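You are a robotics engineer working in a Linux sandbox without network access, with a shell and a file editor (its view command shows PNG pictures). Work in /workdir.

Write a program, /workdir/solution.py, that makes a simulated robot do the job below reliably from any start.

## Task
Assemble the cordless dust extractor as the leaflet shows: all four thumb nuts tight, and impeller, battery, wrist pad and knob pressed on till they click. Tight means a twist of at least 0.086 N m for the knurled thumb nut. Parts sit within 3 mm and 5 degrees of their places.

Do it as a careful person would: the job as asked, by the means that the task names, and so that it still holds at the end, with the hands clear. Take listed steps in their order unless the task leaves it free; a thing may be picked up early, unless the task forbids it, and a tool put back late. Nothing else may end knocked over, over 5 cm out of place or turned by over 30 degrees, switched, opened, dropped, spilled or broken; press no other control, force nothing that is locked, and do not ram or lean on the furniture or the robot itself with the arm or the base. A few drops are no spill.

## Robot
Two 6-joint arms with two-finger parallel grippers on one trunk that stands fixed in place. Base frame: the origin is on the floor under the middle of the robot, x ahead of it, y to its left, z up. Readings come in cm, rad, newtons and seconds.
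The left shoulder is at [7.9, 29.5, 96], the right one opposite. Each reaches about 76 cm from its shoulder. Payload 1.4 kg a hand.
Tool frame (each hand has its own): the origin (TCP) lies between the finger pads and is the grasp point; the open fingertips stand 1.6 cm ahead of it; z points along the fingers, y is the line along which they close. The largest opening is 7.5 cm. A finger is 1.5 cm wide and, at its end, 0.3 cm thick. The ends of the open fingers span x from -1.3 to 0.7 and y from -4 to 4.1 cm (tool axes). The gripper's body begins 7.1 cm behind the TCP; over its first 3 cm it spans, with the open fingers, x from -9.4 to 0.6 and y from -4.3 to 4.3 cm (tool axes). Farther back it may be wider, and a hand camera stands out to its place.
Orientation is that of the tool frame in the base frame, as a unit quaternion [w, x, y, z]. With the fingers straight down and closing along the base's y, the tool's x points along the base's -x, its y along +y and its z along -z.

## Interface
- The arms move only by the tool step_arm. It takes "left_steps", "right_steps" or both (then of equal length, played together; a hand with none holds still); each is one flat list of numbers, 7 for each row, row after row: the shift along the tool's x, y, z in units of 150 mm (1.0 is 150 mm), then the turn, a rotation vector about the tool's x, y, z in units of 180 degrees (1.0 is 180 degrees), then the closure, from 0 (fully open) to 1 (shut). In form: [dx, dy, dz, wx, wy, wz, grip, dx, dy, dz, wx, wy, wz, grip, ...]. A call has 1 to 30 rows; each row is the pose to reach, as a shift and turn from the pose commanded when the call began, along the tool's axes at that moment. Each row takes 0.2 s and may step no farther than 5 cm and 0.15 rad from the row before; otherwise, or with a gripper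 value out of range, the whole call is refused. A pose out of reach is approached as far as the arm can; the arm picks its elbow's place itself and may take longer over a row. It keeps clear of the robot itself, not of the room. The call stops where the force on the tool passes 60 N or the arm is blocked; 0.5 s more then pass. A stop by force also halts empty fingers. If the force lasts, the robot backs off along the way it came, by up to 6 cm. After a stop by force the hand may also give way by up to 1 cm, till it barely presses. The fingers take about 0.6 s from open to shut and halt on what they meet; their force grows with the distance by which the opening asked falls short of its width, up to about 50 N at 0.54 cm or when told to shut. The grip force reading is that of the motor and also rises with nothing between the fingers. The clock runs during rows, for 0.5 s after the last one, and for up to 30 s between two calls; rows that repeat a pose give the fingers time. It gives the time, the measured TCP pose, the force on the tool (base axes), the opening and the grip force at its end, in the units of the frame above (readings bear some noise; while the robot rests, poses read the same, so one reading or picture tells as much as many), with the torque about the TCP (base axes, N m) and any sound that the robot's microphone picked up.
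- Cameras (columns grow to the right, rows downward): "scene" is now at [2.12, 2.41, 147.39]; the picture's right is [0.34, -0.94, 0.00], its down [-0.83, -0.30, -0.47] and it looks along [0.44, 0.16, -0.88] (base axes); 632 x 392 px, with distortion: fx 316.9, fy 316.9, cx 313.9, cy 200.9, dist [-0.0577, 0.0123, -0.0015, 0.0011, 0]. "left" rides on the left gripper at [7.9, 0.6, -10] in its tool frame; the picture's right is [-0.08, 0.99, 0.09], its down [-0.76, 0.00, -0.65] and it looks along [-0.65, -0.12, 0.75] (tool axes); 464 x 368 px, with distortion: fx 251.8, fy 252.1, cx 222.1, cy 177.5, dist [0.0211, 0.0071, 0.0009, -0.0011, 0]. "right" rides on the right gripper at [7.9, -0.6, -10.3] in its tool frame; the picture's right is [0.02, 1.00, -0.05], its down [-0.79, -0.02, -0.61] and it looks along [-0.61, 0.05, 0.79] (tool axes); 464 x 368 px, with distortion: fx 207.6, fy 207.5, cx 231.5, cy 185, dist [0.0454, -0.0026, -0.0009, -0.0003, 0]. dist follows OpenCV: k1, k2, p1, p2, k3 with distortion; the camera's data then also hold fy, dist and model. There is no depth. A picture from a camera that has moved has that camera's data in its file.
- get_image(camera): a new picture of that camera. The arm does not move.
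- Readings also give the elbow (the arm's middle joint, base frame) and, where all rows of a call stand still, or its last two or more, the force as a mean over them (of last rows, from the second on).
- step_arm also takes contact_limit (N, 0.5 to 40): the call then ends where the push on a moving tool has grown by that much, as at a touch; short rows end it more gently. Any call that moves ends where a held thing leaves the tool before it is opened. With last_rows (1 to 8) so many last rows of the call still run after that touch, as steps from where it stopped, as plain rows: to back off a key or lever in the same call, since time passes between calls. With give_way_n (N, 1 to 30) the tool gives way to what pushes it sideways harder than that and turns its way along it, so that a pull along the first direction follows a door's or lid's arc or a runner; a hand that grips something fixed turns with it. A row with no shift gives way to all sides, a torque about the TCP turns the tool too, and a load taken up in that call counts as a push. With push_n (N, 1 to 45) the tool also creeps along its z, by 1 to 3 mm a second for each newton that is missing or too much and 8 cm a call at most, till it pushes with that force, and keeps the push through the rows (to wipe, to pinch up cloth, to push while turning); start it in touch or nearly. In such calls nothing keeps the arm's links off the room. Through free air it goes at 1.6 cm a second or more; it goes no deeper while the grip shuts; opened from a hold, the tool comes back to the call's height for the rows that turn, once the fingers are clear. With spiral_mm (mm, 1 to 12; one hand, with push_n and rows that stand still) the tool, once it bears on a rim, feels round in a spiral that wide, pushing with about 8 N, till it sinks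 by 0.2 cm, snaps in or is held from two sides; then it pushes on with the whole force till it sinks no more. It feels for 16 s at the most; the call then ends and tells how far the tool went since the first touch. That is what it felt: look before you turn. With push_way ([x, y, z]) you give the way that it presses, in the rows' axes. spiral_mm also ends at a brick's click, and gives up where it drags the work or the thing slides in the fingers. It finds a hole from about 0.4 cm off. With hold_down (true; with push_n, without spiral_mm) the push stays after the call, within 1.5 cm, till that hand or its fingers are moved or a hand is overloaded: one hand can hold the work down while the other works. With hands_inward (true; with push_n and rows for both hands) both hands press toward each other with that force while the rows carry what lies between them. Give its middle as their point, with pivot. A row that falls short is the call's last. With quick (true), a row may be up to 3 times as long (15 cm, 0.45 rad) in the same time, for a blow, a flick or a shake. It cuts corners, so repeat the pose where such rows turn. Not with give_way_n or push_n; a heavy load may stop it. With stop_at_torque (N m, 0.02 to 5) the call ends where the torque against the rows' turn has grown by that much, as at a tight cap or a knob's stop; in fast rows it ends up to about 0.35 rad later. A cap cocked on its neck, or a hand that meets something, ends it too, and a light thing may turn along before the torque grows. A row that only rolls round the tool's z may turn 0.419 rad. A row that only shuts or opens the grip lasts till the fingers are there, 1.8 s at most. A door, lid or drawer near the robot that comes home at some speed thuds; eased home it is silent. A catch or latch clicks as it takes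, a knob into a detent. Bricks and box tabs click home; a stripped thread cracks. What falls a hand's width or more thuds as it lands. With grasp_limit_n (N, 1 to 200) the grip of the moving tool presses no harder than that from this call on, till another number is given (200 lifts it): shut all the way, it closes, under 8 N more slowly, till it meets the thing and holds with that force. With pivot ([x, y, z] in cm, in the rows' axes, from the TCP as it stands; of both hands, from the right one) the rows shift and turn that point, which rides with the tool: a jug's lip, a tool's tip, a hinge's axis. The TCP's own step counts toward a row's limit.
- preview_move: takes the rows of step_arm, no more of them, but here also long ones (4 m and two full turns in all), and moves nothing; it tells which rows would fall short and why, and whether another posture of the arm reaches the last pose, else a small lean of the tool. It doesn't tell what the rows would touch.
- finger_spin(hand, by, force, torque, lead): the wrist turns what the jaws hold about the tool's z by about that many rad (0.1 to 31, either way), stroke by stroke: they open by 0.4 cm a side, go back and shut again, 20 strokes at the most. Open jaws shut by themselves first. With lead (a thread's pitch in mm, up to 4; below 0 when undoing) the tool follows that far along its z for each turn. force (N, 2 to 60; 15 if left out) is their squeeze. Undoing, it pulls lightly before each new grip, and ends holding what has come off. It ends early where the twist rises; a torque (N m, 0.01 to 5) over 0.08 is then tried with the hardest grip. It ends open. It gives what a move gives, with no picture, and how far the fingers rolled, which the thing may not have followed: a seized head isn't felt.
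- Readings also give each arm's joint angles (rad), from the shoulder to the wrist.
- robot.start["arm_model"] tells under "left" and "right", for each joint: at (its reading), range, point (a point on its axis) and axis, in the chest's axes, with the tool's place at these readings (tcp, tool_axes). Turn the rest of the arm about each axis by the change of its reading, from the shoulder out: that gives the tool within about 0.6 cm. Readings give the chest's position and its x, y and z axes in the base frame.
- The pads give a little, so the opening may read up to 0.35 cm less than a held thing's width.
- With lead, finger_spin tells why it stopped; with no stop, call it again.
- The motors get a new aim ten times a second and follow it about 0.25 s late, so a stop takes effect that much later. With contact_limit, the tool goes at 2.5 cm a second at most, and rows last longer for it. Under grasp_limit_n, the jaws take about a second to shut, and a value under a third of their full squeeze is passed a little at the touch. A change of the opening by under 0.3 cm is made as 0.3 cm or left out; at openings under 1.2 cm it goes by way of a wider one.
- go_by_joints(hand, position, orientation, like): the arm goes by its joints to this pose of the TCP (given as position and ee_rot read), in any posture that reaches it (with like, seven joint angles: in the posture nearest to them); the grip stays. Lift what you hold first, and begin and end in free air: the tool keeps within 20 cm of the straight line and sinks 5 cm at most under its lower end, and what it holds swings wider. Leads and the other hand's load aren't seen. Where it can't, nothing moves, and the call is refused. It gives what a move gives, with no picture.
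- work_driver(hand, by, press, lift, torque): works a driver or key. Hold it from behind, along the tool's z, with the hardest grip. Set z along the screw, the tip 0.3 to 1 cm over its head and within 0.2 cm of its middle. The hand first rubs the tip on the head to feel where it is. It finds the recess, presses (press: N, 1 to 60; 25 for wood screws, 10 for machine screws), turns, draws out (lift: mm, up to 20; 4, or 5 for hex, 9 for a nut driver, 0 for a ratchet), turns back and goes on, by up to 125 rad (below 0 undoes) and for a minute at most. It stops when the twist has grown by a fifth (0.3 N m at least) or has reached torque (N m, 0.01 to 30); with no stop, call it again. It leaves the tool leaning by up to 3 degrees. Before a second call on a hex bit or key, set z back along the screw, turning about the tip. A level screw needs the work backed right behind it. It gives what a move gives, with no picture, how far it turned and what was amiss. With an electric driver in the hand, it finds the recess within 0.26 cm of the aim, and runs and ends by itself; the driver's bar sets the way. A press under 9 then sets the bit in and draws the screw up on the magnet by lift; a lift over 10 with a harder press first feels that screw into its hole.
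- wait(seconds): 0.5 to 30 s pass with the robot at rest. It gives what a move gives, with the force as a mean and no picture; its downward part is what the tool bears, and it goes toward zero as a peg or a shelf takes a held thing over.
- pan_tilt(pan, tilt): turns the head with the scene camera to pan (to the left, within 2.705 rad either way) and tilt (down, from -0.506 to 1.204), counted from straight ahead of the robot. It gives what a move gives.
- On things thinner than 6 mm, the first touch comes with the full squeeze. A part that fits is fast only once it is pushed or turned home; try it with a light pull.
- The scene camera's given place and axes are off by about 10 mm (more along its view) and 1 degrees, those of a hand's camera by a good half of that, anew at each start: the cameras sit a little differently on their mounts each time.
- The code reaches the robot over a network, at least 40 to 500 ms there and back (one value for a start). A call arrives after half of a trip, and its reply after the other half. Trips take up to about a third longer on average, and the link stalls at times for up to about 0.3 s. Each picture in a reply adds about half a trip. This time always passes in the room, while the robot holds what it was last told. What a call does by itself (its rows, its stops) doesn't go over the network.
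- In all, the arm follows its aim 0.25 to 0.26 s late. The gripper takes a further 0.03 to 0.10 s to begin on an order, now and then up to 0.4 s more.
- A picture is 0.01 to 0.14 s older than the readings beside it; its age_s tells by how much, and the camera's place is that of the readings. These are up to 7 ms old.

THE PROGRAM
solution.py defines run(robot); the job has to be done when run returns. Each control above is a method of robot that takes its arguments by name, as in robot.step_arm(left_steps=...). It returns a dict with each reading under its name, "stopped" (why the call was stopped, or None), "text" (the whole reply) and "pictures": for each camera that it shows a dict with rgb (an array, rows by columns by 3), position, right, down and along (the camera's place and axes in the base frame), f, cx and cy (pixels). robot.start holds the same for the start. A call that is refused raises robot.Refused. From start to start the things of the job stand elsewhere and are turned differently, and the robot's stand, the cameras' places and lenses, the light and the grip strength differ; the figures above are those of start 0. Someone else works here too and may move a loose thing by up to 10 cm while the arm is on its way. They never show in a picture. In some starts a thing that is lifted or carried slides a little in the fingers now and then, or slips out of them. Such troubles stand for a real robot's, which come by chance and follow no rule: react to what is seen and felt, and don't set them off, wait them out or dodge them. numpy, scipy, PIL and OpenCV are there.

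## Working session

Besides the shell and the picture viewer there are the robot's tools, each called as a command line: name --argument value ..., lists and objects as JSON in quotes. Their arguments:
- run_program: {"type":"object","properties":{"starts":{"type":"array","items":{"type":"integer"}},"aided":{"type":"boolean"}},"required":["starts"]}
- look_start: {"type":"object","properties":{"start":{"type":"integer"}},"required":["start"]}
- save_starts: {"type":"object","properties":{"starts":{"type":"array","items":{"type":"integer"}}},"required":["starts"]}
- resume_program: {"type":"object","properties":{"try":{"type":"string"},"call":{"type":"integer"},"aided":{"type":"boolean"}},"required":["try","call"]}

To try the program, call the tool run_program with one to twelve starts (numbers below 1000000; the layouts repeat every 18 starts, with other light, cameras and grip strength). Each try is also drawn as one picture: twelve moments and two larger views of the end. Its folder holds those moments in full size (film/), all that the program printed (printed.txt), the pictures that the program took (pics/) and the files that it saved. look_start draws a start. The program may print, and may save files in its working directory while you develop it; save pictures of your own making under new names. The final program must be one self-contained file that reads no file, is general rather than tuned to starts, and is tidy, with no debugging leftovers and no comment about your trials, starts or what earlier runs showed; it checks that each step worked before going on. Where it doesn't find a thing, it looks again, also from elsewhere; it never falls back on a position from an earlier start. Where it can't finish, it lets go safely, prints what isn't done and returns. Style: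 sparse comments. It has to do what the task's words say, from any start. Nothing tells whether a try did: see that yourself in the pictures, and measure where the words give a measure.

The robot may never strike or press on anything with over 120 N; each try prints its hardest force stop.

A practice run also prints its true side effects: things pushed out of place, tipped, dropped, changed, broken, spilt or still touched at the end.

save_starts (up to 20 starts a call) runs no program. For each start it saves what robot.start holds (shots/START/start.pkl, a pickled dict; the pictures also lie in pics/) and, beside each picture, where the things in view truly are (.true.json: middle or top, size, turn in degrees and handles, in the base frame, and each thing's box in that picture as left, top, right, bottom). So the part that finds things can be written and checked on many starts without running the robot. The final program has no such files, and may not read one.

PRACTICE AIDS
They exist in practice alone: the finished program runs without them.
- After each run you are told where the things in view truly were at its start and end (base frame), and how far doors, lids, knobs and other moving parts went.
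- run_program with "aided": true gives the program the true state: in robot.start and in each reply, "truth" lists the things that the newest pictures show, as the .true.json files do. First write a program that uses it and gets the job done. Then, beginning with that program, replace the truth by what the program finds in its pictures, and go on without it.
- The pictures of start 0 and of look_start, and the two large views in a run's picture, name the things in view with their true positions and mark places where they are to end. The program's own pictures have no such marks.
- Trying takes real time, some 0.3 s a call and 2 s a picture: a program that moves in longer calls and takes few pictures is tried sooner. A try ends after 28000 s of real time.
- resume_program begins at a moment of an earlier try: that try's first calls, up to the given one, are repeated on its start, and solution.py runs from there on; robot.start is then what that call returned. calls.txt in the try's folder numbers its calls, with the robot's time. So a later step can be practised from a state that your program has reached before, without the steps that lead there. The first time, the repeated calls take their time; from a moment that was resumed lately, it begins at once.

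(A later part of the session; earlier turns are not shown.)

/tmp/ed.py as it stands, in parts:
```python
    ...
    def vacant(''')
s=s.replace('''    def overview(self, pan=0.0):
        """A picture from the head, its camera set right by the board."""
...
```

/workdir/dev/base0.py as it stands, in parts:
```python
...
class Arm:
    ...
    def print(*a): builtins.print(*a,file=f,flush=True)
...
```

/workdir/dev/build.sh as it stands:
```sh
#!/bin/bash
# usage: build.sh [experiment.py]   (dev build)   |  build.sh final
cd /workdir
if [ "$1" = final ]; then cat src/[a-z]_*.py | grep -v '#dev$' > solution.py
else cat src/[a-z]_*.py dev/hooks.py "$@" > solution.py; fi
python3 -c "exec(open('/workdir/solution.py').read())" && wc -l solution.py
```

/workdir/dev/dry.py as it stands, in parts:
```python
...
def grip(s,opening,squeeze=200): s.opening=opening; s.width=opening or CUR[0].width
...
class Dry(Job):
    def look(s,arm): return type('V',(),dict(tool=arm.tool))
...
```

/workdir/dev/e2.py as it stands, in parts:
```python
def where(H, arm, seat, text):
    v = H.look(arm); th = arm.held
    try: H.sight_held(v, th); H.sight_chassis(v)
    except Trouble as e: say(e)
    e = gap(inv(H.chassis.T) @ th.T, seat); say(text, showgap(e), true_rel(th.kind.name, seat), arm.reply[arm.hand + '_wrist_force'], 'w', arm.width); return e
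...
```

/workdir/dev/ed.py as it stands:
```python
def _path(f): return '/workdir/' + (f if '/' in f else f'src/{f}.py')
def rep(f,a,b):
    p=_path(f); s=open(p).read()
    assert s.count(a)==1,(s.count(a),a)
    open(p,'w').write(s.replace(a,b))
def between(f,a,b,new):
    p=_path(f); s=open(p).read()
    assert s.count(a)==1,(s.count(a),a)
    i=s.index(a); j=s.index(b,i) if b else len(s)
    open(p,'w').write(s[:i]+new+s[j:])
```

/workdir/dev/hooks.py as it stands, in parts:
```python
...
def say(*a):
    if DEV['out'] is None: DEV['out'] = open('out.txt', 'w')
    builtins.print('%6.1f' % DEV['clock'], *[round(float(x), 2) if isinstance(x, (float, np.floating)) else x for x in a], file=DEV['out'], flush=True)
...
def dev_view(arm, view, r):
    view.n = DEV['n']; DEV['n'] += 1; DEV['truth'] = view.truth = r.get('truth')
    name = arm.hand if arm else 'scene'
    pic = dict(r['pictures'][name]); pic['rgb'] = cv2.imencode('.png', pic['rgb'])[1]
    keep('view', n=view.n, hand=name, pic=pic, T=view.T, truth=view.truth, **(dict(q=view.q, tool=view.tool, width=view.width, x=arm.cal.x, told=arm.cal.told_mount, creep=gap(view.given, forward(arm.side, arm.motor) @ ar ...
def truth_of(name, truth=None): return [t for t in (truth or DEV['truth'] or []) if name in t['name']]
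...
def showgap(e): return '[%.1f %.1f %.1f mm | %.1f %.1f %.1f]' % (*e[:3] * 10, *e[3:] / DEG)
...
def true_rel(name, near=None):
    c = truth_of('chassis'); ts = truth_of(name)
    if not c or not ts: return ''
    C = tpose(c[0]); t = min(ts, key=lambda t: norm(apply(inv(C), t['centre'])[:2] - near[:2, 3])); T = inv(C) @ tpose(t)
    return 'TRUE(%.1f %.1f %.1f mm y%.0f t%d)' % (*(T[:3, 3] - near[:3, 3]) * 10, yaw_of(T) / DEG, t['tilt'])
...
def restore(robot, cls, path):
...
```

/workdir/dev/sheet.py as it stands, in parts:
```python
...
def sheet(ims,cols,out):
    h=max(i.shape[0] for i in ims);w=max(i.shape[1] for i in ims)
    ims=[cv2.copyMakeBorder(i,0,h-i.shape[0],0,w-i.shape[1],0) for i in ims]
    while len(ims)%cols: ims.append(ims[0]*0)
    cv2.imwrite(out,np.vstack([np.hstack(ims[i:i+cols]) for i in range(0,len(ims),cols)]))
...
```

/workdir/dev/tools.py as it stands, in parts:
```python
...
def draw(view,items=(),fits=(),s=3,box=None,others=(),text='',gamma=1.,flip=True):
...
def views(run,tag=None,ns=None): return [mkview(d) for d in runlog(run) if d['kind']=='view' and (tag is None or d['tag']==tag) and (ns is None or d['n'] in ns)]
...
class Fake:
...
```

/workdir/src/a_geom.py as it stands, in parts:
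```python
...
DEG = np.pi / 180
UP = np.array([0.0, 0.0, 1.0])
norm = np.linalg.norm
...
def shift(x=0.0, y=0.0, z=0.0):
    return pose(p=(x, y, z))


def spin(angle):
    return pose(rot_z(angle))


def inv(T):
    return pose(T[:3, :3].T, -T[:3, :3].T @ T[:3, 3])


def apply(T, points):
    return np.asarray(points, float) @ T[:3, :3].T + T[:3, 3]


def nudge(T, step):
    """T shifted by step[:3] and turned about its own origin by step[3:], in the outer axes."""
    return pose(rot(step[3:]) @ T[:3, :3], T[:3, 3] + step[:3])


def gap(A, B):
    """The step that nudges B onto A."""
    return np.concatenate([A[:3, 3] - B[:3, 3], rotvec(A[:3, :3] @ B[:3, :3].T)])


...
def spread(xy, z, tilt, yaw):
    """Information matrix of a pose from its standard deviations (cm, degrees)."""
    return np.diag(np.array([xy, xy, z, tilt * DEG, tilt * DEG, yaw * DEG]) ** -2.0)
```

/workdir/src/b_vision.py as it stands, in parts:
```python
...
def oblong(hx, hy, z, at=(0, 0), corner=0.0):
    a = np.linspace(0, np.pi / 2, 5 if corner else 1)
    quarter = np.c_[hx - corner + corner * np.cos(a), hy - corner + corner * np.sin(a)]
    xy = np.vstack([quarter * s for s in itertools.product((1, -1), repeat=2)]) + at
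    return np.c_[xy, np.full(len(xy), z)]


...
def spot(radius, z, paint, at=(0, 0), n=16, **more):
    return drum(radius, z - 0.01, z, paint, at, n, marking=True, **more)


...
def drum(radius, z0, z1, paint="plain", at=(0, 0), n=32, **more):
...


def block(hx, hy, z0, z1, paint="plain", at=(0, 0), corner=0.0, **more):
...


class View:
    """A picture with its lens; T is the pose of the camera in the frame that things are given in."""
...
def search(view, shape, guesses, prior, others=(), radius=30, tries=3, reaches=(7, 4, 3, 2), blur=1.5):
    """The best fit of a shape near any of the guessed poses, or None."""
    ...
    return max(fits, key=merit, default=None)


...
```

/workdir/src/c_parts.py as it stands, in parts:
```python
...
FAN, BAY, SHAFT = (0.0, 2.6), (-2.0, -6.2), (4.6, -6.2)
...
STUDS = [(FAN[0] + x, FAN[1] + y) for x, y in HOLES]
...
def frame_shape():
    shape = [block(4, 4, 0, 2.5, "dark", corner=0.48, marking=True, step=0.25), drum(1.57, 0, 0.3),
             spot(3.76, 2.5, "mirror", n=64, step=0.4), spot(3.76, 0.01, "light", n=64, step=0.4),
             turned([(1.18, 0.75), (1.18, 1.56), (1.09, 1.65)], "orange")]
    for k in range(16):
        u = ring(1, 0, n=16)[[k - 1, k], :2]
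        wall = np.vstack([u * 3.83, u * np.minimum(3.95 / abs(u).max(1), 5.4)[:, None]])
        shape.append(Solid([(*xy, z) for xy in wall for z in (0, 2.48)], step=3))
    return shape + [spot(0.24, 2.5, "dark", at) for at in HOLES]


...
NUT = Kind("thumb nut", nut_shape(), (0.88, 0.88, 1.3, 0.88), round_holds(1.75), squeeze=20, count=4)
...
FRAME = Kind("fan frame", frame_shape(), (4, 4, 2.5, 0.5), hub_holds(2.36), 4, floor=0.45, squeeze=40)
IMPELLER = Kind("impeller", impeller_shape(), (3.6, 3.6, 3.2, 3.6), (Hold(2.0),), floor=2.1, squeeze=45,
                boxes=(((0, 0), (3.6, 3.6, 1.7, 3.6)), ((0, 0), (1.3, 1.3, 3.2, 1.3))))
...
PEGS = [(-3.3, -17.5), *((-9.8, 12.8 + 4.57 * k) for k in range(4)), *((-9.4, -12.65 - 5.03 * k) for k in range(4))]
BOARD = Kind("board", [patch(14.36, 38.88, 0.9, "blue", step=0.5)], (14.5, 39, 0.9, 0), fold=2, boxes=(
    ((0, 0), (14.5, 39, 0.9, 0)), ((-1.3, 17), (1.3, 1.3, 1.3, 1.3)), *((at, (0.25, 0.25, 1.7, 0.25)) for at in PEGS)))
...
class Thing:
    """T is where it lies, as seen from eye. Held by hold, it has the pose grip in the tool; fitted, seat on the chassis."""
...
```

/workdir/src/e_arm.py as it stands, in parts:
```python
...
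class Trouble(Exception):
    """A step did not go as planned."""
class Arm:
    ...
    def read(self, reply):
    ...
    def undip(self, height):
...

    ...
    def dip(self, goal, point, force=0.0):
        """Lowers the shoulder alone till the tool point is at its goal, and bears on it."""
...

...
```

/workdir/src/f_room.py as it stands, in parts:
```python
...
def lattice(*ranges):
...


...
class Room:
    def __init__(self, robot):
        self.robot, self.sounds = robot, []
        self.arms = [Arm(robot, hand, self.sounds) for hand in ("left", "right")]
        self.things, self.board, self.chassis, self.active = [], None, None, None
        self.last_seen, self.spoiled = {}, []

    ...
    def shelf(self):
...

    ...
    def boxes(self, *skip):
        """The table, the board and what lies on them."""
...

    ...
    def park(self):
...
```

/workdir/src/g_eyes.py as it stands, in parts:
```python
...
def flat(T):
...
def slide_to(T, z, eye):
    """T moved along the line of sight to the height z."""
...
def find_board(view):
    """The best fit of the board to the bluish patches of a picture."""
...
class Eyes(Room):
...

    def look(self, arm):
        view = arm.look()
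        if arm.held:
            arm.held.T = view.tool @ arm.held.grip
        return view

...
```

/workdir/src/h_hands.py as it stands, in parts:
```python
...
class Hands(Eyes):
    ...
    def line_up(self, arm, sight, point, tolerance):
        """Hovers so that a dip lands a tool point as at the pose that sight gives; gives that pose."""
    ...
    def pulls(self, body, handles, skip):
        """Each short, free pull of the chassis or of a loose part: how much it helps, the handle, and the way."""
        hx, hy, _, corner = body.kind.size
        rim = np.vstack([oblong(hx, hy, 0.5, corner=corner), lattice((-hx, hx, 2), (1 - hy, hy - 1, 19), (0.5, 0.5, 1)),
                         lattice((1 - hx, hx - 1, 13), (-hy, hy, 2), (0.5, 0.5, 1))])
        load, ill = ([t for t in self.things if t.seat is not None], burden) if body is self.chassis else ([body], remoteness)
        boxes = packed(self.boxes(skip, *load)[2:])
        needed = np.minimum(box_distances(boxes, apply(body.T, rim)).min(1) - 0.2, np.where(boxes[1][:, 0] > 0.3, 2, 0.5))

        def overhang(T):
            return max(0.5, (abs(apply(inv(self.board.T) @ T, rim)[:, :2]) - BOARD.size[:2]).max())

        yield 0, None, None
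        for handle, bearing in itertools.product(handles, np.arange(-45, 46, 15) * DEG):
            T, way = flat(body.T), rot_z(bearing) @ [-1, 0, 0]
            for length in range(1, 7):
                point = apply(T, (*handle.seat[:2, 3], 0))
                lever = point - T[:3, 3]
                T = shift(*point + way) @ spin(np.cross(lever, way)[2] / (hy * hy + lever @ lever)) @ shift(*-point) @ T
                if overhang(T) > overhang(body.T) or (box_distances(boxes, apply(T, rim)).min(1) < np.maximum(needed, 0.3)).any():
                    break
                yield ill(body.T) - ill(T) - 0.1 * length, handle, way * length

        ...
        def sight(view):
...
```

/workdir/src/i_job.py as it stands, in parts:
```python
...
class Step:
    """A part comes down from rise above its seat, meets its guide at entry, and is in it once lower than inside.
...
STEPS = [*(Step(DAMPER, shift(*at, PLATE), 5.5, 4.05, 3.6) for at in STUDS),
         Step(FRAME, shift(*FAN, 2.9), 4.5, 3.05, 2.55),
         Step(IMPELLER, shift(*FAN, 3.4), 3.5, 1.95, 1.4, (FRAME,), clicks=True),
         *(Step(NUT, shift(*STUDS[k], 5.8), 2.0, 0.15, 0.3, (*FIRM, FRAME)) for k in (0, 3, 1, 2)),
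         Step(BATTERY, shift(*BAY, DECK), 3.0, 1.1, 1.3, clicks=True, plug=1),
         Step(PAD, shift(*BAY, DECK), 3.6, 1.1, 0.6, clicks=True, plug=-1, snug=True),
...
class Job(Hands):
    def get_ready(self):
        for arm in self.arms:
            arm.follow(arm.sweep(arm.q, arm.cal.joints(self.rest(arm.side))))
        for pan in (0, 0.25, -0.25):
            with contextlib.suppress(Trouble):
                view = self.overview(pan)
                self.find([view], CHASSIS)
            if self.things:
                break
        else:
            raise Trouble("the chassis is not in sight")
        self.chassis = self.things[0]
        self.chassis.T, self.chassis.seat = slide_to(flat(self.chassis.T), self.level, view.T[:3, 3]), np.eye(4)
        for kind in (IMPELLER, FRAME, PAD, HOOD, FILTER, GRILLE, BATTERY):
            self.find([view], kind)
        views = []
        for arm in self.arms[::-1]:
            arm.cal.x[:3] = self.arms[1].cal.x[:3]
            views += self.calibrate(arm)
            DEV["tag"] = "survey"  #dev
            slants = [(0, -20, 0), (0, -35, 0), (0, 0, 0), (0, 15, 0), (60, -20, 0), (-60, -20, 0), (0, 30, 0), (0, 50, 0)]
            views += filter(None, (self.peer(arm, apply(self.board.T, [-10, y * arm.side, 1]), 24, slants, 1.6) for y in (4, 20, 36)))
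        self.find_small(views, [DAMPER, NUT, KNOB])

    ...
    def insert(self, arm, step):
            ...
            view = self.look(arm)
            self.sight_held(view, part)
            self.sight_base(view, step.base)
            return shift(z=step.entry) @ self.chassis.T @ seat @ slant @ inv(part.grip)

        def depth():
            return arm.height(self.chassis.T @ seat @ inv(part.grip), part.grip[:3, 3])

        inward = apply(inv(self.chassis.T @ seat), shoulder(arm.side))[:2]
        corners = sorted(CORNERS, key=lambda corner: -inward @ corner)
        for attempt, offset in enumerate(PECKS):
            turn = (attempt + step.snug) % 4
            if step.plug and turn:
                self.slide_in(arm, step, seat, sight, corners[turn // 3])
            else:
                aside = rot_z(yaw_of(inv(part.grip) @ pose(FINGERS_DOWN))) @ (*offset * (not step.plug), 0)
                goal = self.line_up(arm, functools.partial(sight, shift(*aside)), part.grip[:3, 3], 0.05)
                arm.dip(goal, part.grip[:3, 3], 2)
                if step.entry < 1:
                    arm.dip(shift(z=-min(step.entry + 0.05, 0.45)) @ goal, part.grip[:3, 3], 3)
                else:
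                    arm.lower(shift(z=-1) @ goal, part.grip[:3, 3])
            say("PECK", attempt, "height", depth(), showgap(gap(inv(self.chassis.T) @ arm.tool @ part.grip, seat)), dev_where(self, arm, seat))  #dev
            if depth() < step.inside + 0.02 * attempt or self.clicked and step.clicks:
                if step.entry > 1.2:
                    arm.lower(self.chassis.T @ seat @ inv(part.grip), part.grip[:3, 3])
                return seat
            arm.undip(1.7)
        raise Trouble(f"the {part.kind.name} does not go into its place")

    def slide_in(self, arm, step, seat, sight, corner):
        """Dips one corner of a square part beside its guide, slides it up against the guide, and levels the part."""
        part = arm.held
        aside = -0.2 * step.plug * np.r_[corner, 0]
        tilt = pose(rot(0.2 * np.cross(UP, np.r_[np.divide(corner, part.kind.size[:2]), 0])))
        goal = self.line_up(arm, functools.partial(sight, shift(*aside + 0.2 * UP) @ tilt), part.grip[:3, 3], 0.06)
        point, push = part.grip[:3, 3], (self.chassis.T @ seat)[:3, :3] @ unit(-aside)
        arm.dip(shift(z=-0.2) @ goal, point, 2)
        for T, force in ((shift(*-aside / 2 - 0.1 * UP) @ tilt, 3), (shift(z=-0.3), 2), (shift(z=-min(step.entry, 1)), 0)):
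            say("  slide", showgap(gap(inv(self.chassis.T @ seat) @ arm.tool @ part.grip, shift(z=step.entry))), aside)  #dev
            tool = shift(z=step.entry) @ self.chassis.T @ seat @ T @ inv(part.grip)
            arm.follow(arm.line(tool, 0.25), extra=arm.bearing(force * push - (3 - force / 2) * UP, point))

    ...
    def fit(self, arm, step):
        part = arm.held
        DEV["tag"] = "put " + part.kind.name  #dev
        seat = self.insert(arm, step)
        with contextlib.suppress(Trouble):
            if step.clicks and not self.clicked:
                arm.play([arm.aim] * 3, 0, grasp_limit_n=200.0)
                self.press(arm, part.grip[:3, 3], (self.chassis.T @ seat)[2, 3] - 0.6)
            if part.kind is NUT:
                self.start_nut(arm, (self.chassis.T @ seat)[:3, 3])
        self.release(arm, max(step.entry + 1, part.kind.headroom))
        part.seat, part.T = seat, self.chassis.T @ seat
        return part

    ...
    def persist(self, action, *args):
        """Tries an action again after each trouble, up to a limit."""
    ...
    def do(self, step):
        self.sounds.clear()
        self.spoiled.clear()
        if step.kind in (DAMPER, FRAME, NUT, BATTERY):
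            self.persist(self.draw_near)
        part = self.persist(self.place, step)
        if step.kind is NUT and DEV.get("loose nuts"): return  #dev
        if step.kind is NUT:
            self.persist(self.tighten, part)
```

View /workdir/v/a.png

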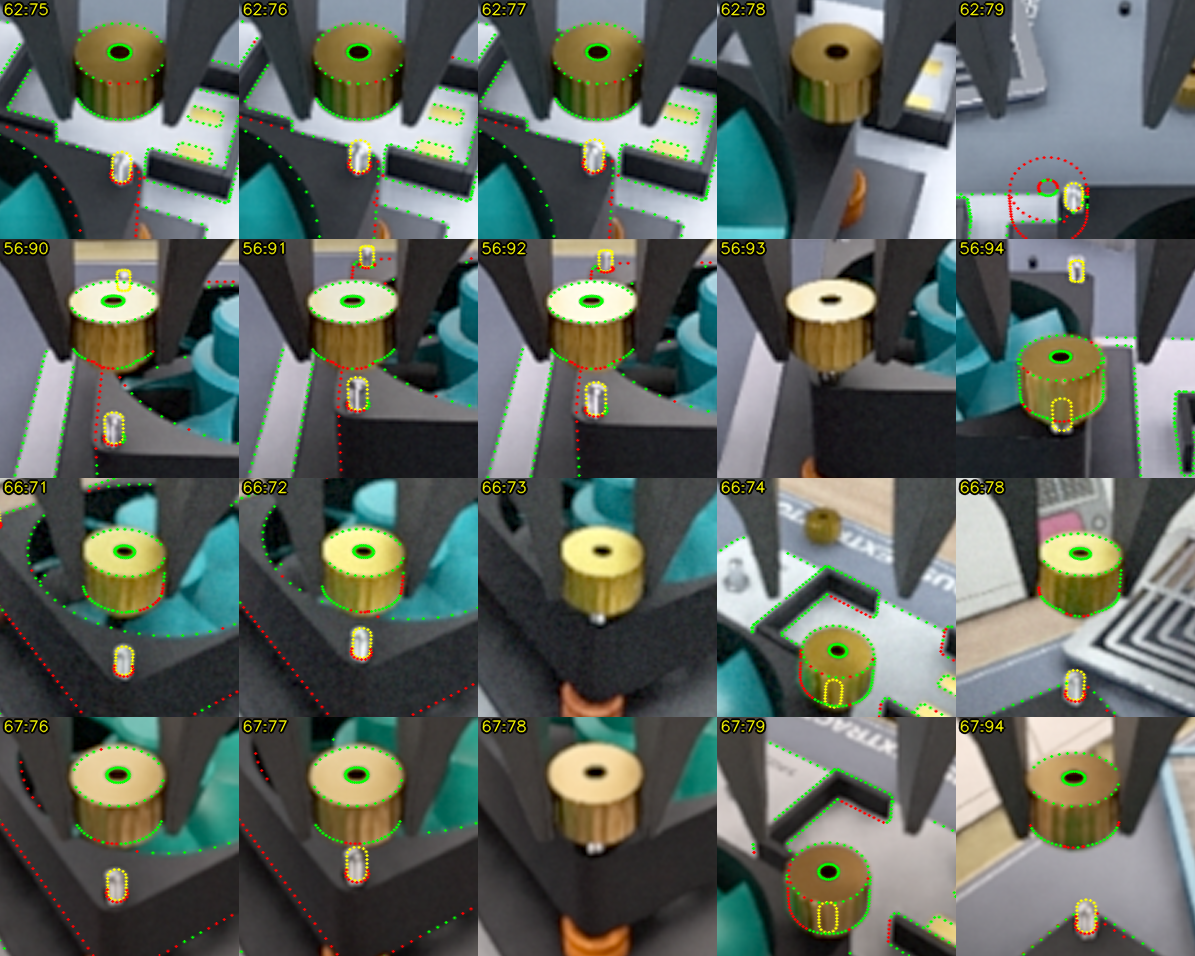

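```bash
cd /workdir && python3 - <<'EOF'
exec(open('/workdir/dev/ed.py').read())
rep('c_parts','block(4, 4, 0, 2.5, "dark", corner=0.48','block(4.05, 4.05, 0, 2.5, "dark", corner=0.48')
rep('c_parts','spot(3.76, 2.5, "mirror", n=64, step=0.4), spot(3.76, 0.01,','spot(3.81, 2.5, "mirror", n=64, step=0.4), spot(3.81, 0.01,')
rep('c_parts','np.vstack([u * 3.83, u * np.minimum(3.95 /','np.vstack([u * 3.88, u * np.minimum(4 /')
rep('i_job','Step(FRAME, shift(*FAN, 2.9), 4.5, 3.05, 2.55)','Step(FRAME, shift(*FAN, 2.93), 4.5, 3.02, 2.55)')
rep('i_job','Step(IMPELLER, shift(*FAN, 3.4)','Step(IMPELLER, shift(*FAN, 3.43)')
rep('i_job','Step(NUT, shift(*STUDS[k], 5.8), 2.0, 0.15, 0.3,','Step(NUT, shift(*STUDS[k], 5.8), 2.0, 0.18, 0.08,')
rep('i_job',"""        inward = apply(inv(self.chassis.T @ seat)""","""        if part.kind is NUT:
            self.gauge(arm, shift(z=step.entry) @ seat, sight)
        inward = apply(inv(self.chassis.T @ seat)""")
rep('i_job',"""            say("PECK", attempt,""","""            if part.kind is NUT:
                say("  blind", showgap(gap(inv(self.chassis.T) @ arm.tool @ part.grip, seat)))  #dev
                sight(shift())
            say("PECK", attempt,""")
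rep('i_job',"if depth() < step.inside + 0.02 * attempt or","if depth() < step.inside + 0.04 * min(step.entry, 0.5) * attempt or")
rep('i_job',"""    def slide_in(self""","""    def gauge(self, arm, top, sight):
        \"\"\"Rests a nut off centre on the top of its stud; the touch tells how far from the camera it is held.\"\"\"
        nut = arm.held
        goal = self.line_up(arm, functools.partial(sight, shift(*0.36 * nut.grip[1, :3])), nut.grip[:3, 3], 0.07)
        arm.dip(shift(z=-0.2) @ goal, nut.grip[:3, 3], 2)
        sight(shift())
        height = (self.chassis.T @ top)[2, 3]
        say("GAUGE", showgap(gap(inv(self.chassis.T) @ nut.T, top)), showgap(gap(inv(self.chassis.T) @ slide_to(nut.T, height, (arm.tool @ arm.cal.mount)[:3, 3]), top)), true_rel("nut", top), (inv(self.chassis.T) @ arm.tool)[:3, 0])  #dev
        if abs(nut.T[2, 3] - height) < 0.35:
            nut.grip = inv(arm.tool) @ slide_to(nut.T, height, (arm.tool @ arm.cal.mount)[:3, 3])
        arm.undip(0.7)

    def slide_in(self""")
EOF
grep -h "CHECKPOINT s06" runs/029_start{62,56}/out.txt; echo 'DEV["loose nuts"] = 1; LIMIT = 4500; ONLY = range(10)' > dev/only.py; dev/build.sh dev/full.py dev/only.py
```

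```text
 410.9 CHECKPOINT s06 call 243
 572.4 CHECKPOINT s06 call 291
2388 solution.py
```

resume_program --try "029_start62" --call 243 --aided true

```text
start 62: the program ran to its end; ended at 657 s after 162 calls; force stops 0; side effects: none; picture: runs/032_start62/film.png
truly, at the start (base frame, cm): extractor chassis middle [37.8, -15.0, 78.6], turned 94.0 degrees; rubber damper middle [42.1, 20.7, 76.1], turned 150.0 degrees; rubber damper middle [43.7, 14.3, 76.1], turned -5.0 degrees; rubber damper middle [33.0, -2.7, 76.1], turned 123.0 degrees; rubber damper middle [31.7, 6.0, 76.1], turned 138.0 degrees; fan frame middle [53.7, 1.0, 76.9], turned -91.0 degrees; extractor hood middle [56.7, 22.2, 79.7], turned -148.0 degrees; pleated filter middle [47.4, -45.2, 76.7], turned 87.0 degrees; top grille middle [47.4, -30.5, 76.7], turned -74.0 degrees; fan impeller middle [43.2, 1.6, 77.2], turned 112.0 degrees; knurled thumb nut middle [35.1, -27.2, 76.3], turned -92.0 degrees; knurled thumb nut middle [36.7, -51.2, 76.3], turned 44.0 degrees; knurled thumb nut middle [39.2, -41.2, 76.3], turned -34.0 degrees; knurled thumb nut middle [23.4, -46.5, 75.4], turned 29.0 degrees; battery pack middle [28.7, 14.0, 75.7], turned -82.0 degrees; wrist pad middle [24.1, -35.2, 77.0], turned 90.0 degrees
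truly, at the end (base frame, cm): extractor chassis middle [37.7, -15.1, 78.6], turned 94.0 degrees; fan frame middle [35.1, -15.3, 79.8], turned -85.0 degrees; extractor hood middle [56.8, 22.2, 79.7], turned -148.0 degrees; pleated filter middle [47.4, -45.2, 76.7], turned 87.0 degrees; top grille middle [47.4, -30.5, 76.7], turned -74.0 degrees; fan impeller middle [35.1, -15.3, 80.6], turned 93.0 degrees; knurled thumb nut middle [31.8, -19.1, 82.1], turned 177.0 degrees; knurled thumb nut middle [39.0, -18.6, 82.1], turned -22.0 degrees; knurled thumb nut middle [31.3, -12.0, 82.1], turned -94.0 degrees; knurled thumb nut middle [38.4, -11.4, 82.1], turned -58.0 degrees; battery pack middle [28.7, 14.0, 75.7], turned -82.0 degrees; wrist pad middle [24.0, -35.2, 77.0], turned 90.0 degrees; speed knob middle [31.4, -29.7, 76.4], turned 94.0 degrees; extractor lesson board middle [43.0, -15.0, 75.5], turned -97.0 degrees
```

```bash
cd /workdir; W=220 dev/lg 032_start62 0 9999 'PICK|GAUGE|blind|PECK|CONFIRM|TROUBLE|FAILED|CRASH|started'
```

```text
 0 PICK nut right (37.21 -50.95 75.89 | 0 0 y-0.0) pitch 9.95 0.0
 441.1 GAUGE [3.1 2.1 -1.1 | 0.2 0 0.0] [2.8 3.1 0 | 0.2 0 0.0] TRUE(3.3 4.0 0.2 y-1 t0) [-0.26 0.95 -0.16]
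 449.9 blind [0.1 -0.4 0 | -0.3 -0.1 0.2]
 449.9 PECK 0 height 0.02 [-0.2 -0.7 0.2 | -0.4 0 0.4] TRUE(1.0 0.2 0 y-7 t0)
 454.8 started 1.92 0.07
 457.6 CONFIRM 83 nut (0.84, 92, 0.04, 0.0) TRUE(1.0 0.2 0 y-116 t0)
 457.6 PICK nut right (39.80 -40.82 75.89 | 0 0 y0.1) pitch 10.01 0.0
 487.6 GAUGE [3.0 2.4 -0.7 | -0.1 -0.1 0.1] [2.6 3.0 0 | -0.1 -0.1 0.1] TRUE(1.9 3.8 0.2 y-78 t0) [-0.49 0.85 -0.18]
 494.8 blind [0.5 -0.2 0.2 | -0.4 0.4 -0.4]
 494.8 PECK 0 height 0.04 [0.5 -0.5 0.4 | -0.5 0.4 -0.4] TRUE(-0.4 -0.1 0 y-79 t0)
 499.5 started 1.92 0.13
 502.3 CONFIRM 94 nut (0.87, 96, 0.07, 0.1) TRUE(-0.4 -0.1 0 y172 t0)
 502.3 PICK nut right (35.84 -26.93 75.89 | 0 0 y0.4) pitch 10.02 0.0
 529.2 GAUGE [3.6 1.7 -1.0 | 0 0 -0.1] [3.3 2.6 0 | 0 0 -0.1] TRUE(3.2 2.7 0.2 y-168 t0) [-0.25 0.95 -0.17]
 543.2 blind [-0.3 0.4 0.4 | -0.1 0.3 0.1]
 543.2 PECK 0 height 0.04 [-0.1 -0.4 0.4 | -0.2 0.2 0.2] TRUE(0 -0.1 0 y-168 t0)
 548.1 started 1.92 0.06
 550.8 CONFIRM 104 nut (0.85, 93, 0.06, 0.0) TRUE(0 -0.1 0 y83 t0)
 550.8 PICK nut right (23.86 -46.29 74.99 | 0.1 0.1 y-0.2) pitch 5.06 0.0
 633.2 GAUGE [3.2 1.2 -0.3 | 0.2 0.1 0.2] [3.2 1.4 0 | 0.2 0.1 0.2] TRUE(2.8 2.0 0.2 y-59 t1) [-0.01 1. 0.1 ]
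 645.0 blind [0.1 -0.1 0.4 | -0.1 0.1 0.2]
 645.0 PECK 0 height 0.04 [0.2 -0.7 0.4 | -0.2 0.1 0.2] TRUE(0.7 0.2 0 y-57 t0)
 649.5 started 1.68 0.06
 652.2 CONFIRM 118 nut (0.81, 85, 0.05, 0.1) TRUE(0.7 0.2 0 y-152 t0)
```

```bash
cd /workdir && sed -i 's/5.8), 2.0, 0.18, 0.08,/5.8), 2.0, 0.23, 0.155,/' src/i_job.py; W=200 dev/lg 029_start70 77 125 'PICK|DRAG|dipped|gripped'; W=200 dev/lg 029_start70 255 283 'PICK|DRAG|base|dipped|gripped|line_up|!!'; dev/track 029_start70 board 0 400 .25 80;  dev/track 029_start70 chassis 0 400 .25 80; ls runs/029_start70/film | head -3
```

```text
 77.5 PICK stud left (50.74 1.25 75.03 | 0 0.0 y87.8) pitch 25.0 0.0
 101.6 dipped [-0.2 -0.1 0.8 | -0.3 -0.1 0.1]
 104.1 gripped 0.36 24.3 [0.1 0.1 0 | 0 0 0.0]
 106.6 DRAG [3.58 6.18] [-5.8 1.55 0. ] (54.39 -1.68 75.03 | 0.1 0.1 y89.8) [-0.6 1.1 -0.3 | 0.5 0.4 0.3]
 109.2 DRAG [3.58 6.18] [-4.24 4.24 0. ] (52.40 0.22 75.01 | 0.1 0 y88.6) [-1.5 2.7 -1.2 | 0.6 0.6 -0.3]
 111.8 DRAG [3.58 6.18] [-2.83 2.83 0. ] (50.27 2.00 75.01 | 0 0 y86.3) [-2.6 2.9 -2.0 | 0.8 0.9 -0.6]
 114.2 DRAG [3.58 6.18] [-1.41 1.41 0. ] (48.29 3.51 75.03 | 0.1 -0.1 y83.8) [-4.4 3.8 -2.5 | 0.8 1.0 -0.0]
 118.5 PICK damper right (43.42 -15.55 75.03 | 0 0 y-0.1) pitch 20.01 0.0
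 255.6 base 49 0.82 363 [0.4 0.2 0.8 | -0.1 -0.1 0.3]
 255.6 PICK stud left (42.51 7.62 75.09 | -0.1 0.1 y83.4) pitch 15.09 0.0
 259.2 base 50 0.91 376 [-1.0 0.8 -0.3 | 0 0 -0.2]
 259.2 line_up [8.6 -5.5 0 | -2.7 -4.1 -0.2] height 3.58 elbow 1.59
 262.3 base 51 0.87 309 [0.6 0.3 -0.3 | 0.1 -0.1 0.2]
 262.3 line_up [0.4 0 0 | 0 -0.2 0.1] height 0.95 elbow 1.65
 264.1 dipped [0 -0.2 1.2 | -0.1 0 -0.1]
 266.6 gripped 0.36 24.9 [0.0 0 0.0 | 0 0.0 0.0]
 269.0 base 52 0.91 289 [1.3 0.6 -0.2 | 0 0.1 1.4]
 269.0 DRAG [3.58 6.18] [-3.86 1.04 0. ] (46.20 3.92 75.00 | 0.1 0 y84.8) [2.9 -2.6 0.2 | -0.6 -0.5 0.1]
 271.5 base 53 0.91 304 [1.0 1.3 -0.1 | 0 0.1 1.3]
 271.5 DRAG [3.58 6.18] [-2. 0. 0.] (44.57 3.80 75.02 | 0.1 0 y86.1) [2.8 -2.5 0.1 | -0.8 -0.8 0.0]
 276.1 base 54 0.87 374 [2.5 0.1 0.3 | 0 0 0.1]
 276.1 PICK damper left (36.28 27.74 75.03 | 0 0.0 y0.1) pitch 9.98 0.0
54 10 cal [49.6, -2.4, 75.2] y -85.0 t 0
114 24 pick stud [49.4, -2.2, 75.2] y -85.0 t 0
7 0  [56.3, -3.1, 78.3] y 88.0 t 0
107 21 pick stud [54.1, -2.1, 78.3] y 90.0 t 0
109 22 pick stud [52.0, -0.4, 78.3] y 88.0 t 0
112 23 pick stud [49.8, 1.4, 78.3] y 86.0 t 0
114 24 pick stud [47.9, 2.9, 78.3] y 83.0 t 0
269 52 pick stud [45.9, 3.4, 78.3] y 85.0 t 0
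272 53 pick stud [44.3, 3.4, 78.3] y 86.0 t 0
00_0s.png
01_19s.png
02_46s.png
```

```bash
cd /workdir && cat > /tmp/b1.py <<'EOF'
exec(open('/workdir/dev/tools.py').read())
H=restore(Fake(),Job,'029_start70/cp_s03'); ims=[]
S=BOARD.shape+[drum(.25,.9,1.7,'dark',at,n=8) for at in PEGS]+[drum(1.3,.9,1.3,'dark',(-1.3,17))]
for v in views('029_start70',ns=[0,20,50,52,54,56]):
    ims.append(draw(v,[(S,H.board.T)],s=(.95 if v.hand!='scene' else .7),text=f'{v.n} {v.tag}',gamma=.75,flip=v.hand!='scene')); print(v.n,[(t['centre'],t['yaw']) for t in truth_of('board',v.truth)])
sheet(ims,3,'v/a.png')
EOF
python3 /tmp/b1.py
```

```text
0 []
20 [([49.6, -2.4, 75.2], -85.0)]
50 []
52 []
54 []
56 []
```

View /workdir/v/a.png

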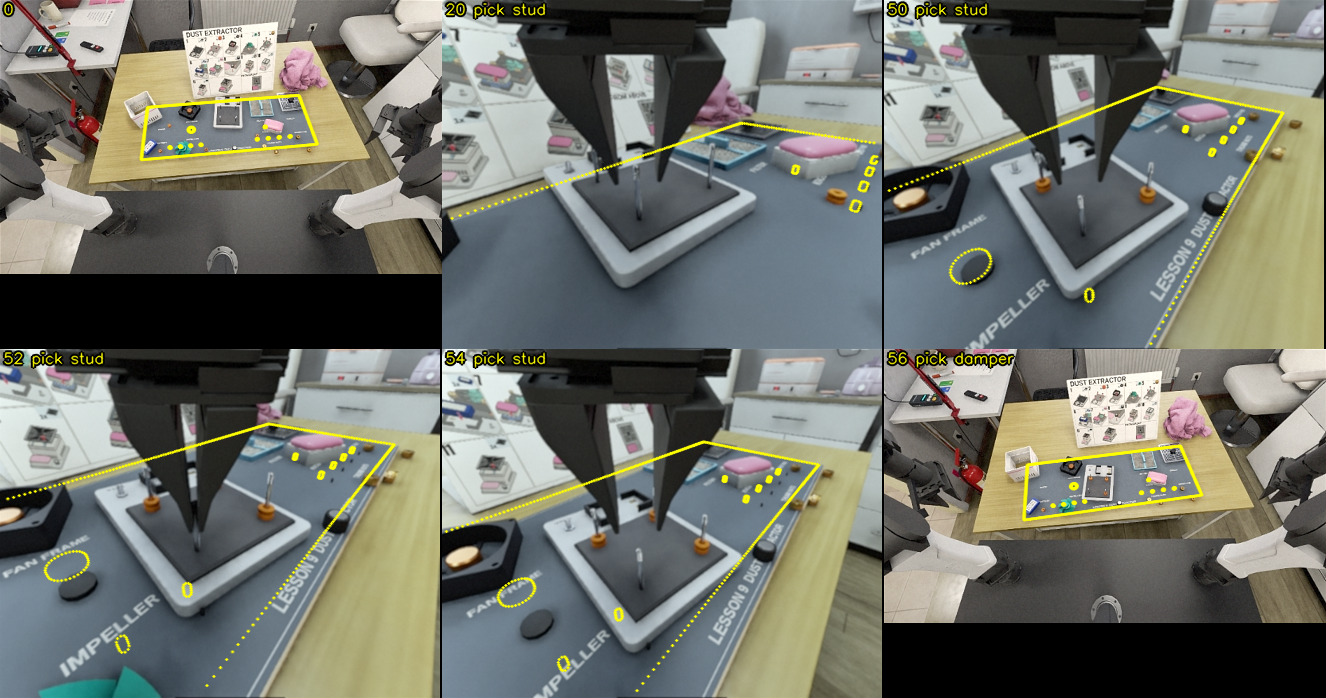

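```bash
cd /workdir && python3 - <<'EOF'
exec(open('/workdir/dev/ed.py').read())
between('h_hands',"        rim = np.vstack([oblong(hx, hy, 0.5","        load, ill =","""        rim = np.vstack([oblong(hx, hy, 0.5, corner=corner), lattice((-hx, hx, 20), (0.6 - hy, hy - 0.6, 25), (0.5, 0.5, 1)),
                         lattice((0.6 - hx, hx - 0.6, 18), (-hy, hy, 2), (0.5, 0.5, 1))])
""")
rep('h_hands',".min(1) - 0.2, np.where(boxes[1][:, 0] > 0.3, 2, 0.5))",".min(1) - 0.15, np.where(boxes[1][:, 0] > 0.3, 2, 1.1))")
rep('h_hands',"        rim = np.vstack([oblong(hx, hy, 0.5","        sole = np.vstack([oblong(hx, hy, 0.5")
rep('h_hands',"                         lattice((0.6 - hx","                          lattice((0.6 - hx")
s=open('/workdir/src/h_hands.py').read().replace(", rim)",", sole)"); open('/workdir/src/h_hands.py','w').write(s)
between('g_eyes',"    def overview(self","    def look(self, arm)","""    def take_bearings(self, pan):
        \"\"\"Turns the head to the table, and sets its camera upright by the board.\"\"\"
        self.robot.pan_tilt(pan=pan, tilt=1.1)
        reply = self.robot.get_image(camera="scene")
        view = View(reply["pictures"]["scene"])
        fit = find_board(view)
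        if not fit or fit.share < 0.45:
            raise Trouble("the board is not in sight")
        upright = nudge(view.T, np.r_[0, 0, 0, np.cross(fit.T[:3, 2], UP)]) @ inv(view.T)
        self.board = Thing(BOARD, flat(upright @ fit.T))
        self.head = view.T = self.board.T @ inv(fit.T) @ view.T
        dev_view(None, view, reply)  #dev
        return view

    def overview(self):
        \"\"\"A picture from the head; notes it if the board has slid.\"\"\"
        self.park()
        reply = self.robot.get_image(camera="scene")
        view = View(reply["pictures"]["scene"])
        view.T = self.head
        guesses = [self.board.T @ spin(turn * DEG) for turn in (0, -2, 2, -4, 4)]
        fit = search(view, BOARD.shape, guesses, spread(1, 0.001, 0.001, 2), [self.shelf.body], 25)
        say("  board", fit.share, showgap(gap(fit.T, self.board.T)))  #dev
        if fit and fit.share > 0.45 and norm(gap(fit.T, self.board.T) * [1, 1, 0, 0, 0, 30]) > 0.3:
            self.board.T = slide_to(flat(fit.T), self.board.T[2, 3], fit.eye)
        dev_view(None, view, reply)  #dev
        return view

""")
rep('i_job',"view = self.overview(pan)","view = self.take_bearings(pan)")
rep('f_room',"self.things, self.board, self.chassis, self.active = [], None, None, None","self.board = self.chassis = self.head = self.active = None")
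rep('f_room',"self.last_seen, self.spoiled = {}, []","self.things, self.last_seen, self.spoiled = [], {}, []")
rep('i_job',"""        part = self.persist(self.place, step)
""","""        if step.kind is FRAME:
            for damper in STEPS[:4]:
                self.persist(self.place, damper)
        part = self.persist(self.place, step)
""")
EOF
dev/track 029_start63 damper 0 600 .25 90; dev/lg 029_start63 80 400 'STEP|PICK|PECK|CONFIRM|TROUBLE|!!|DRAG|SET'
```

```text
7 0  [29.7, 40.1, 75.6] y 137.0 t 0
7 0  [32.4, 29.0, 75.6] y -86.0 t 0
7 0  [26.5, -5.2, 75.6] y -4.0 t 0
7 0  [28.1, 18.0, 75.6] y -101.0 t 0
128 23 put damper [39.0, 4.5, 82.9] y 23.0 t 0
138 24 put damper [39.3, 4.2, 82.4] y 23.0 t 1
148 26 put damper [39.0, 4.5, 80.1] y 22.0 t 0
153 27 put damper [39.0, 4.4, 77.5] y 23.0 t 0
172 30 put damper [46.2, 3.8, 83.2] y -120.0 t 0
174 31 put damper [46.5, 3.6, 82.6] y -120.0 t 2
186 34 put damper [46.1, 3.9, 80.4] y -120.0 t 0
191 35 put damper [46.1, 3.9, 77.5] y -120.0 t 0
214 38 put damper [38.4, -2.8, 83.3] y 63.0 t 1
225 39 put damper [38.7, -2.9, 82.4] y 63.0 t 1
228 40 put damper [38.4, -2.7, 80.0] y 63.0 t 0
234 41 put damper [38.5, -2.6, 77.5] y 62.0 t 0
234 41 put damper [-396.8, 21.6, 28.5] y 4.0 t 161
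249 42 pick damper [-599.3, -115.6, 0.8] y 95.0 t 90
260 44 put damper [45.5, -3.3, 82.8] y -135.0 t 1
264 45 put damper [45.6, -3.0, 82.3] y -134.0 t 1
270 47 put damper [45.5, -3.2, 80.1] y -134.0 t 0
275 48 put damper [45.5, -3.3, 77.5] y -134.0 t 0
478 83 put thumb nut [38.3, -2.8, 77.5] y 63.0 t 0
 81.3 STEP 0 damper real 179
 81.3 PICK damper left (27.13 -3.80 74.14 | 0 0 y0.1) pitch 14.98 0.0
 147.7 PECK 0 height 2.64 [-0.9 0.2 26.4 | -0.1 0.3 -0.4] TRUE(-0.6 -0.8 26.0 y116 t0)
 153.1 CONFIRM 27 damper (0.72, 50, 0.06, 0.0) TRUE(0.3 0.3 0 y117 t0)
 153.1 STEP 1 damper real 265
 153.1 PICK damper left (32.81 30.55 74.14 | 0 0 y0.1) pitch 20.03 0.0
 185.6 PECK 0 height 2.98 [-0.5 -0.6 29.8 | 0 0.1 0.0] TRUE(0.4 -0.1 29.0 y-26 t0)
 191.1 CONFIRM 35 damper (0.78, 54, 0.03, 0.1) TRUE(0.4 -0.1 0 y-26 t0)
 191.1 STEP 2 damper real 324
 191.1 PICK damper left (29.96 41.67 74.14 | 0 0 y-0.0) pitch 15.02 0.0
 228.3 PECK 0 height 2.55 [-0.1 -0.4 25.5 | -0.2 0.2 0.1] TRUE(0.1 -0.8 25.0 y157 t0)
 233.6 CONFIRM 41 damper (0.75, 47, 0.05, 0.0) TRUE(-1.0 0.2 0 y156 t0)
 233.6 STEP 3 damper real 391
 233.6 PICK damper right (28.61 19.36 74.14 | 0 -0.1 y0.1) pitch 25.06 0.0
 269.6 PECK 0 height 2.64 [0.1 -0.6 26.4 | 0 -0.2 0.1] TRUE(0.1 -1.1 26.0 y-40 t0)
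 274.9 CONFIRM 48 damper (0.79, 52, 0.03, 0.0) TRUE(0.0 -0.4 0 y-39 t0)
 274.9 STEP 4 fan frame real 449
 274.9 PICK fan frame left (47.80 19.56 74.18 | -0.4 -0.1 y81.4) pitch 20.31 0.0
 316.5 PECK 0 height 1.67 [-0.8 -1.4 16.7 | -0.3 0.2 0.1] TRUE(-0.2 -0.9 14.0 y-180 t0)
 321.4 CONFIRM 56 fan frame (0.74, 230, 0.02, 0.4) TRUE(-0.2 -0.9 0 y-180 t0)
 321.4 STEP 5 impeller real 502
 321.4 PICK impeller left (36.86 14.85 74.16 | 0 -0.1 y9.3) pitch 15.01 0.0
 347.9 PECK 0 height 0.55 [-0.8 -0.6 5.5 | 0.2 0.2 0.0] TRUE(-1.2 -1.0 5.0 y-130 t1)
 361.6 !! left None {'heard': 'snap'}
 365.6 CONFIRM 63 impeller (0.92, 110, 0.03, 0.8) TRUE(-0.2 -0.9 -1.0 y-129 t0)
 365.6 STEP 6 nut real 604
 396.9 PICK nut right (31.32 -17.66 74.14 | 0 0 y-0.2) pitch 15.01 0.0
```

```bash
cd /workdir && cat dev/dryall; cat dev/dry.py
```

```text
#!/bin/bash
cd /workdir; export OMP_NUM_THREADS=1 OPENBLAS_NUM_THREADS=1; echo ${@:-$(seq 0 16)} | tr ' ' '\n' | xargs -P2 -n1 python3 dev/dry.py 2>&1 | sort -n
exec(open('/workdir/dev/tools.py').read())
OUT=[]
def say(*a):
    if a[0]=='PICK': OUT.append('%s%d%s'%(a[2][0].upper(),round(a[5]),'*'*int(a[6])+'^'*(sys._getframe(1).f_locals['hold'].lift>0))); CUR[0]=sys._getframe(1).f_locals['hold']
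    elif a[0]=='DRAG': OUT[-1]='drag(%.0f y%.0f)'%(float(a[3][1:6]),float(a[3].split('y')[1][:-1]))
    elif a[0]=='PECK' and sys._getframe(1).f_locals['arm'].q[2]<.8: OUT.append('e%.2f'%sys._getframe(1).f_locals['arm'].q[2])
    elif a[0]=='  dipped' and sys._getframe(1).f_locals['arm'].q[2]<.7: OUT.append('pe%.2f'%sys._getframe(1).f_locals['arm'].q[2])
    elif a[0]=='plan' and 7<a[1]<1e9: OUT.append('s%.0f'%a[1])
    elif a[0]=='SET DOWN': OUT.append('>down')
    elif a[0]=='STAND UP': OUT.append('standup(%.0f)'%a[1])
    elif a[0]=='RAKE': OUT.append('rake%s'%(a[1:],))
    elif a[0]=='TIGHTEN': OUT.append('t%s%d:%.1f'%(a[1][0].upper(),a[2],a[3]))
    elif a[0]=='TROUBLE': OUT.append('!!'+str(a[1]))
    elif a[0]=='travel' and a[4]>.8: OUT.append('short%.1f'%a[4])
def follow(s,path,opening=None,extra=0):
    s.q=s.motor=s.aim=np.array(path[-1]); s.twist=.4 if NOW[0] and NOW[0].turned>41 else .06; s.reply={s.hand+'_grasp_force':0,s.hand+'_wrist_force':0}
    if opening is not None: s.width=s.opening=opening
def grip(s,opening,squeeze=200): s.opening=opening; s.width=opening or CUR[0].width
def dip(s,goal,point,force=0):
    q=s.q.copy(); q[1]-=s.height(goal,point)/s.jacobian(point)[2,1]; follow(s,[q]); s.sounds.append('snap')
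Arm.follow=follow; Arm.grip=grip; Arm.dip=dip; Arm.play=Arm.ease=lambda *a,**k:None
def trim(s,goal,point,tol): d=s.landing(goal,point)[1]; d[1]=0; follow(s,[s.q+d])
Arm.trim=trim
CUR=[None]; NOW=[None]
class Dry(Job):
    def look(s,arm): return type('V',(),dict(tool=arm.tool))
    def sight_base(s,*a,**k): pass
    sight_small=sight_large=sight_held=take_stock=peek=sight_base
    def sits(s,*a): return True
    def tighten(s,nut): NOW[0]=nut; CUR[0]=NUT.holds[0]; Job.tighten(s,nut); NOW[0]=None
    def lose(s,t,p):
        tilt=round(tilt_of(t.T)/(np.pi/2))*np.pi/2; t.T=shift(*t.middle[:2],s.level)@tipped(t.kind,tilt,np.arctan2(t.T[1,2],t.T[0,2]))
def world(n,rng):
    H=Dry(Fake(n)); B,tr=load('/workdir/dev/layouts.pkl')[n]; H.board=Thing(BOARD,B)
    for t in tr:
        for nm,k in NAMES.items():
            if nm in t['name']:
                T=tpose(t)
                if k.small and t['tilt']>15: T=shift(*T[:2,3],tpose(truth_of('chassis',tr)[0])[2,3]-.9)@tipped(k,t['tilt']*DEG,yaw_of(B)+np.pi)
                H.things.append(Thing(k,T))
    H.chassis=[t for t in H.things if t.kind is CHASSIS][0]; H.chassis.seat=np.eye(4); H.board.T[2,3]=H.chassis.T[2,3]-.9
    for t in H.things:
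        if not t.kind.small and t is not H.chassis and t.T[2,3]<H.level-.3: t.T=resting(t.kind,t.T,t.T[:3,3]+50*UP,H.board.T,.1)[-1]
    for nm,T in load('/workdir/dev/extras.pkl').get(n,[]):
        if nm=='knob' and not H.loose(KNOB): H.things.append(Thing(KNOB,H.board.T@T))
    for a in H.arms: follow(a,[a.cal.joints(H.rest(a.side))])
    return H
if __name__=='__main__':
  for n in map(int,sys.argv[1:]):
    H=world(n%18,np.random.default_rng(n)); DEV['patience']=0; line=[]; t0=time.time()
    for st in STEPS:
        OUT.clear(); CUR[0]=st.kind
        if not H.loose(st.kind): line.append(st.kind.name[-4:]+' -'); continue
        H.missing=lambda k:False
        try: H.do(st)
        except Trouble as e:
            for a in H.arms:
                if a.held: a.held.grip=None; a.held=None
            t=H.loose(st.kind)[0]; t.seat=st.seat; t.T=H.chassis.T@st.seat
        line.append(st.kind.name[-4:]+' '+' '.join(OUT))
    print(n,'(%.0f %.0f y%.0f)'%(*H.chassis.T[:2,3],yaw_of(H.chassis.T)/DEG),'%.0fs'%(time.time()-t0),'|'.join(line).replace('mper ','').replace(' nut ','').replace('cannot be got at','NOGET').replace('the ','').replace('thumb',''),flush=True)
```

```bash
cd /workdir && sed -i 's/^        line.append(st.kind.name\[-4:\]+. .+. ..join(OUT))/        line.append(" ".join(OUT))/' dev/dry.py && time timeout 570 dev/dryall > /tmp/dry.txt; sed 's/:2\.4//g' /tmp/dry.txt | cut -c1-420
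```

```text
0 (46 7 y-92) 37s drag(46 y-92) L15|L20|R20|L25|L25|L20|R30 tL10|R30 tL20:2.2|L35 tL20|standup(8) R40* >down L20 tL14|L5|R33|R30|L11|R30 e0.78|R30
1 (42 -6 y79) 46s drag(48 y79) R15|R15|drag(42 y79) L20|L10|L25|L20|R15 tR10|R15 tR10|R10 tR10|R15 tR10|s9 L20 >down R20|R11|R5|L22|R15|R15
2 (50 -0 y-45) 52s drag(50 y-45) L20|L20|R25|L30|L25|L25|R25 tR20|R35 tL29:1.4|R30 tL20|s10 R40 pe0.69 >down R24 tR20|R8|R30|R10|L25|rake(6, array([1.33, 4.  ]), array([-2.9 , -0.78]), np.float64(0.0), np.float64(6.9)) R41** >down R29|rake(10, array([-4.4 ,  1.47]), array([-5.8 , -1.55]), np.float64(0.8400000000000001), np.float64(14.6)) rake(5, array([-4.4,  4.4]), array([-6.,  0.]), np.float64(0.0), np.float64(8.6)
3 (45 -5 y79) 42s drag(45 y79) R15|L20|R25|L20|L20|L20|R20 tR10|R15 tR10|R15 tR10|R20 tR14|L10 >down R24|R5|knob -|L17|R20|R20
4 (34 5 y89) 114s L5|s7 L20|s17 L25**^ >down L14|L20***^ >down R16|L10|L10|L15 tL10|R20 tR10|R10 tR10|R10 tR14|L0|R5|R25**^ >down L25|L10|R15|R15
5 (40 -4 y95) 64s R15|R15|L15|L15|L20|L20|R15 tR10|drag(40 y95) R15 tR10|R20 tR10|s10 R10**^ >down L20 tL10|L5 >down L29|R5|knob -|L15|R15|R15
6 (41 9 y80) 56s L15|L15|L15|L10|L20|L15|R15 >down drag(41 y80) L15 tL10|R24 tL10|R15 tR10|R30 tL10|L15|s8 R25|standup(29) R15* >down standup(8) R40* >down L25|L18|R30|R25
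7 (44 -8 y84) 48s R20|drag(48 y84) L20|L25|R25|L30|L25|R15 tR14|L20 >down drag(44 y84) R20 tR10|R15 tR10|R30 tR14|L30** >down R20|R5|knob -|L20|R20|R20
8 (38 -15 y94) 59s R10|R15|L25|L20|R30|R15|R10 tR10|R10 tR10|R10 tR10|s11 R5***^ >down R9 tR10|R20|s11 R14* >down R25|R10|L20|R15|R15
9 (40 1 y-94) 55s L15|L15|L15|R25|L15|L15|R15 tR14|R15 tR14|standup(30) R15* >down standup(9) R40* >down L20 tL14|-|L5|R5|R25|L15|R10|R20
10 (50 4 y-85) 27s drag(50 y-85) L20|L25|L25|L35|L30|L25|R30 tL14|L30 tL29:1.4|L35 tL25:2.2|R30 tR20|L25|R30|knob -|L20|s12 R40 >down R34|R30
11 (40 -1 y-83) 50s L15|L15|L15|R30|L20|R15|L15 tL10|R15 tR14|L25 tL14|R10 tR10|L20|R25|R25|L15|R10|R20
12 (40 6 y-91) 78s L10|L10|R25|s8 L20 short1.1|L15|L15|L15 tL10|L20 tL14|R25 tL10|s9 R10**^ >down L16 tL10|L5|R25|L10|L15|R25|R25
13 (34 13 y-83) 99s L5|L15|L10|s10 L20 >down L14|L10|L10|L10 tL10|L15 tL10|L15 tL10|standup(16) R35***^ >down standup(9) R30* >down L5 tL10|L11|R25|R25|L10|L10|R25
14 (44 3 y-85) 51s drag(44 y-85) L15|L20|R20|L20|L20|L20|L20 tL10|R25 tR20:2.0|R30 tL14|standup(28) L5* >down standup(8) L40* >down L20 tL14|L20|R25|knob -|L15|R25|R25
15 (44 2 y-94) 63s drag(44 y-94) L15|L25|L15|s10 L5**^ >down R20|L20|L20|L25 tL10|R20 tR20|L25 tL20|R15 tR10|L20|R25|knob -|L11|R25|R25
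16 (45 -4 y88) 50s drag(49 y88) R20|R15|L25|L15|L25|L20|L20 >down drag(45 y88) R15 tR10|R15 tR10|R10 tR10|standup(9) R40* >down L20 tL14|s8 L35 e0.78|s7 R25|L29|L20|R25|R30
real	8m20.234s
user	16m26.028s
sys	0m1.724s
```

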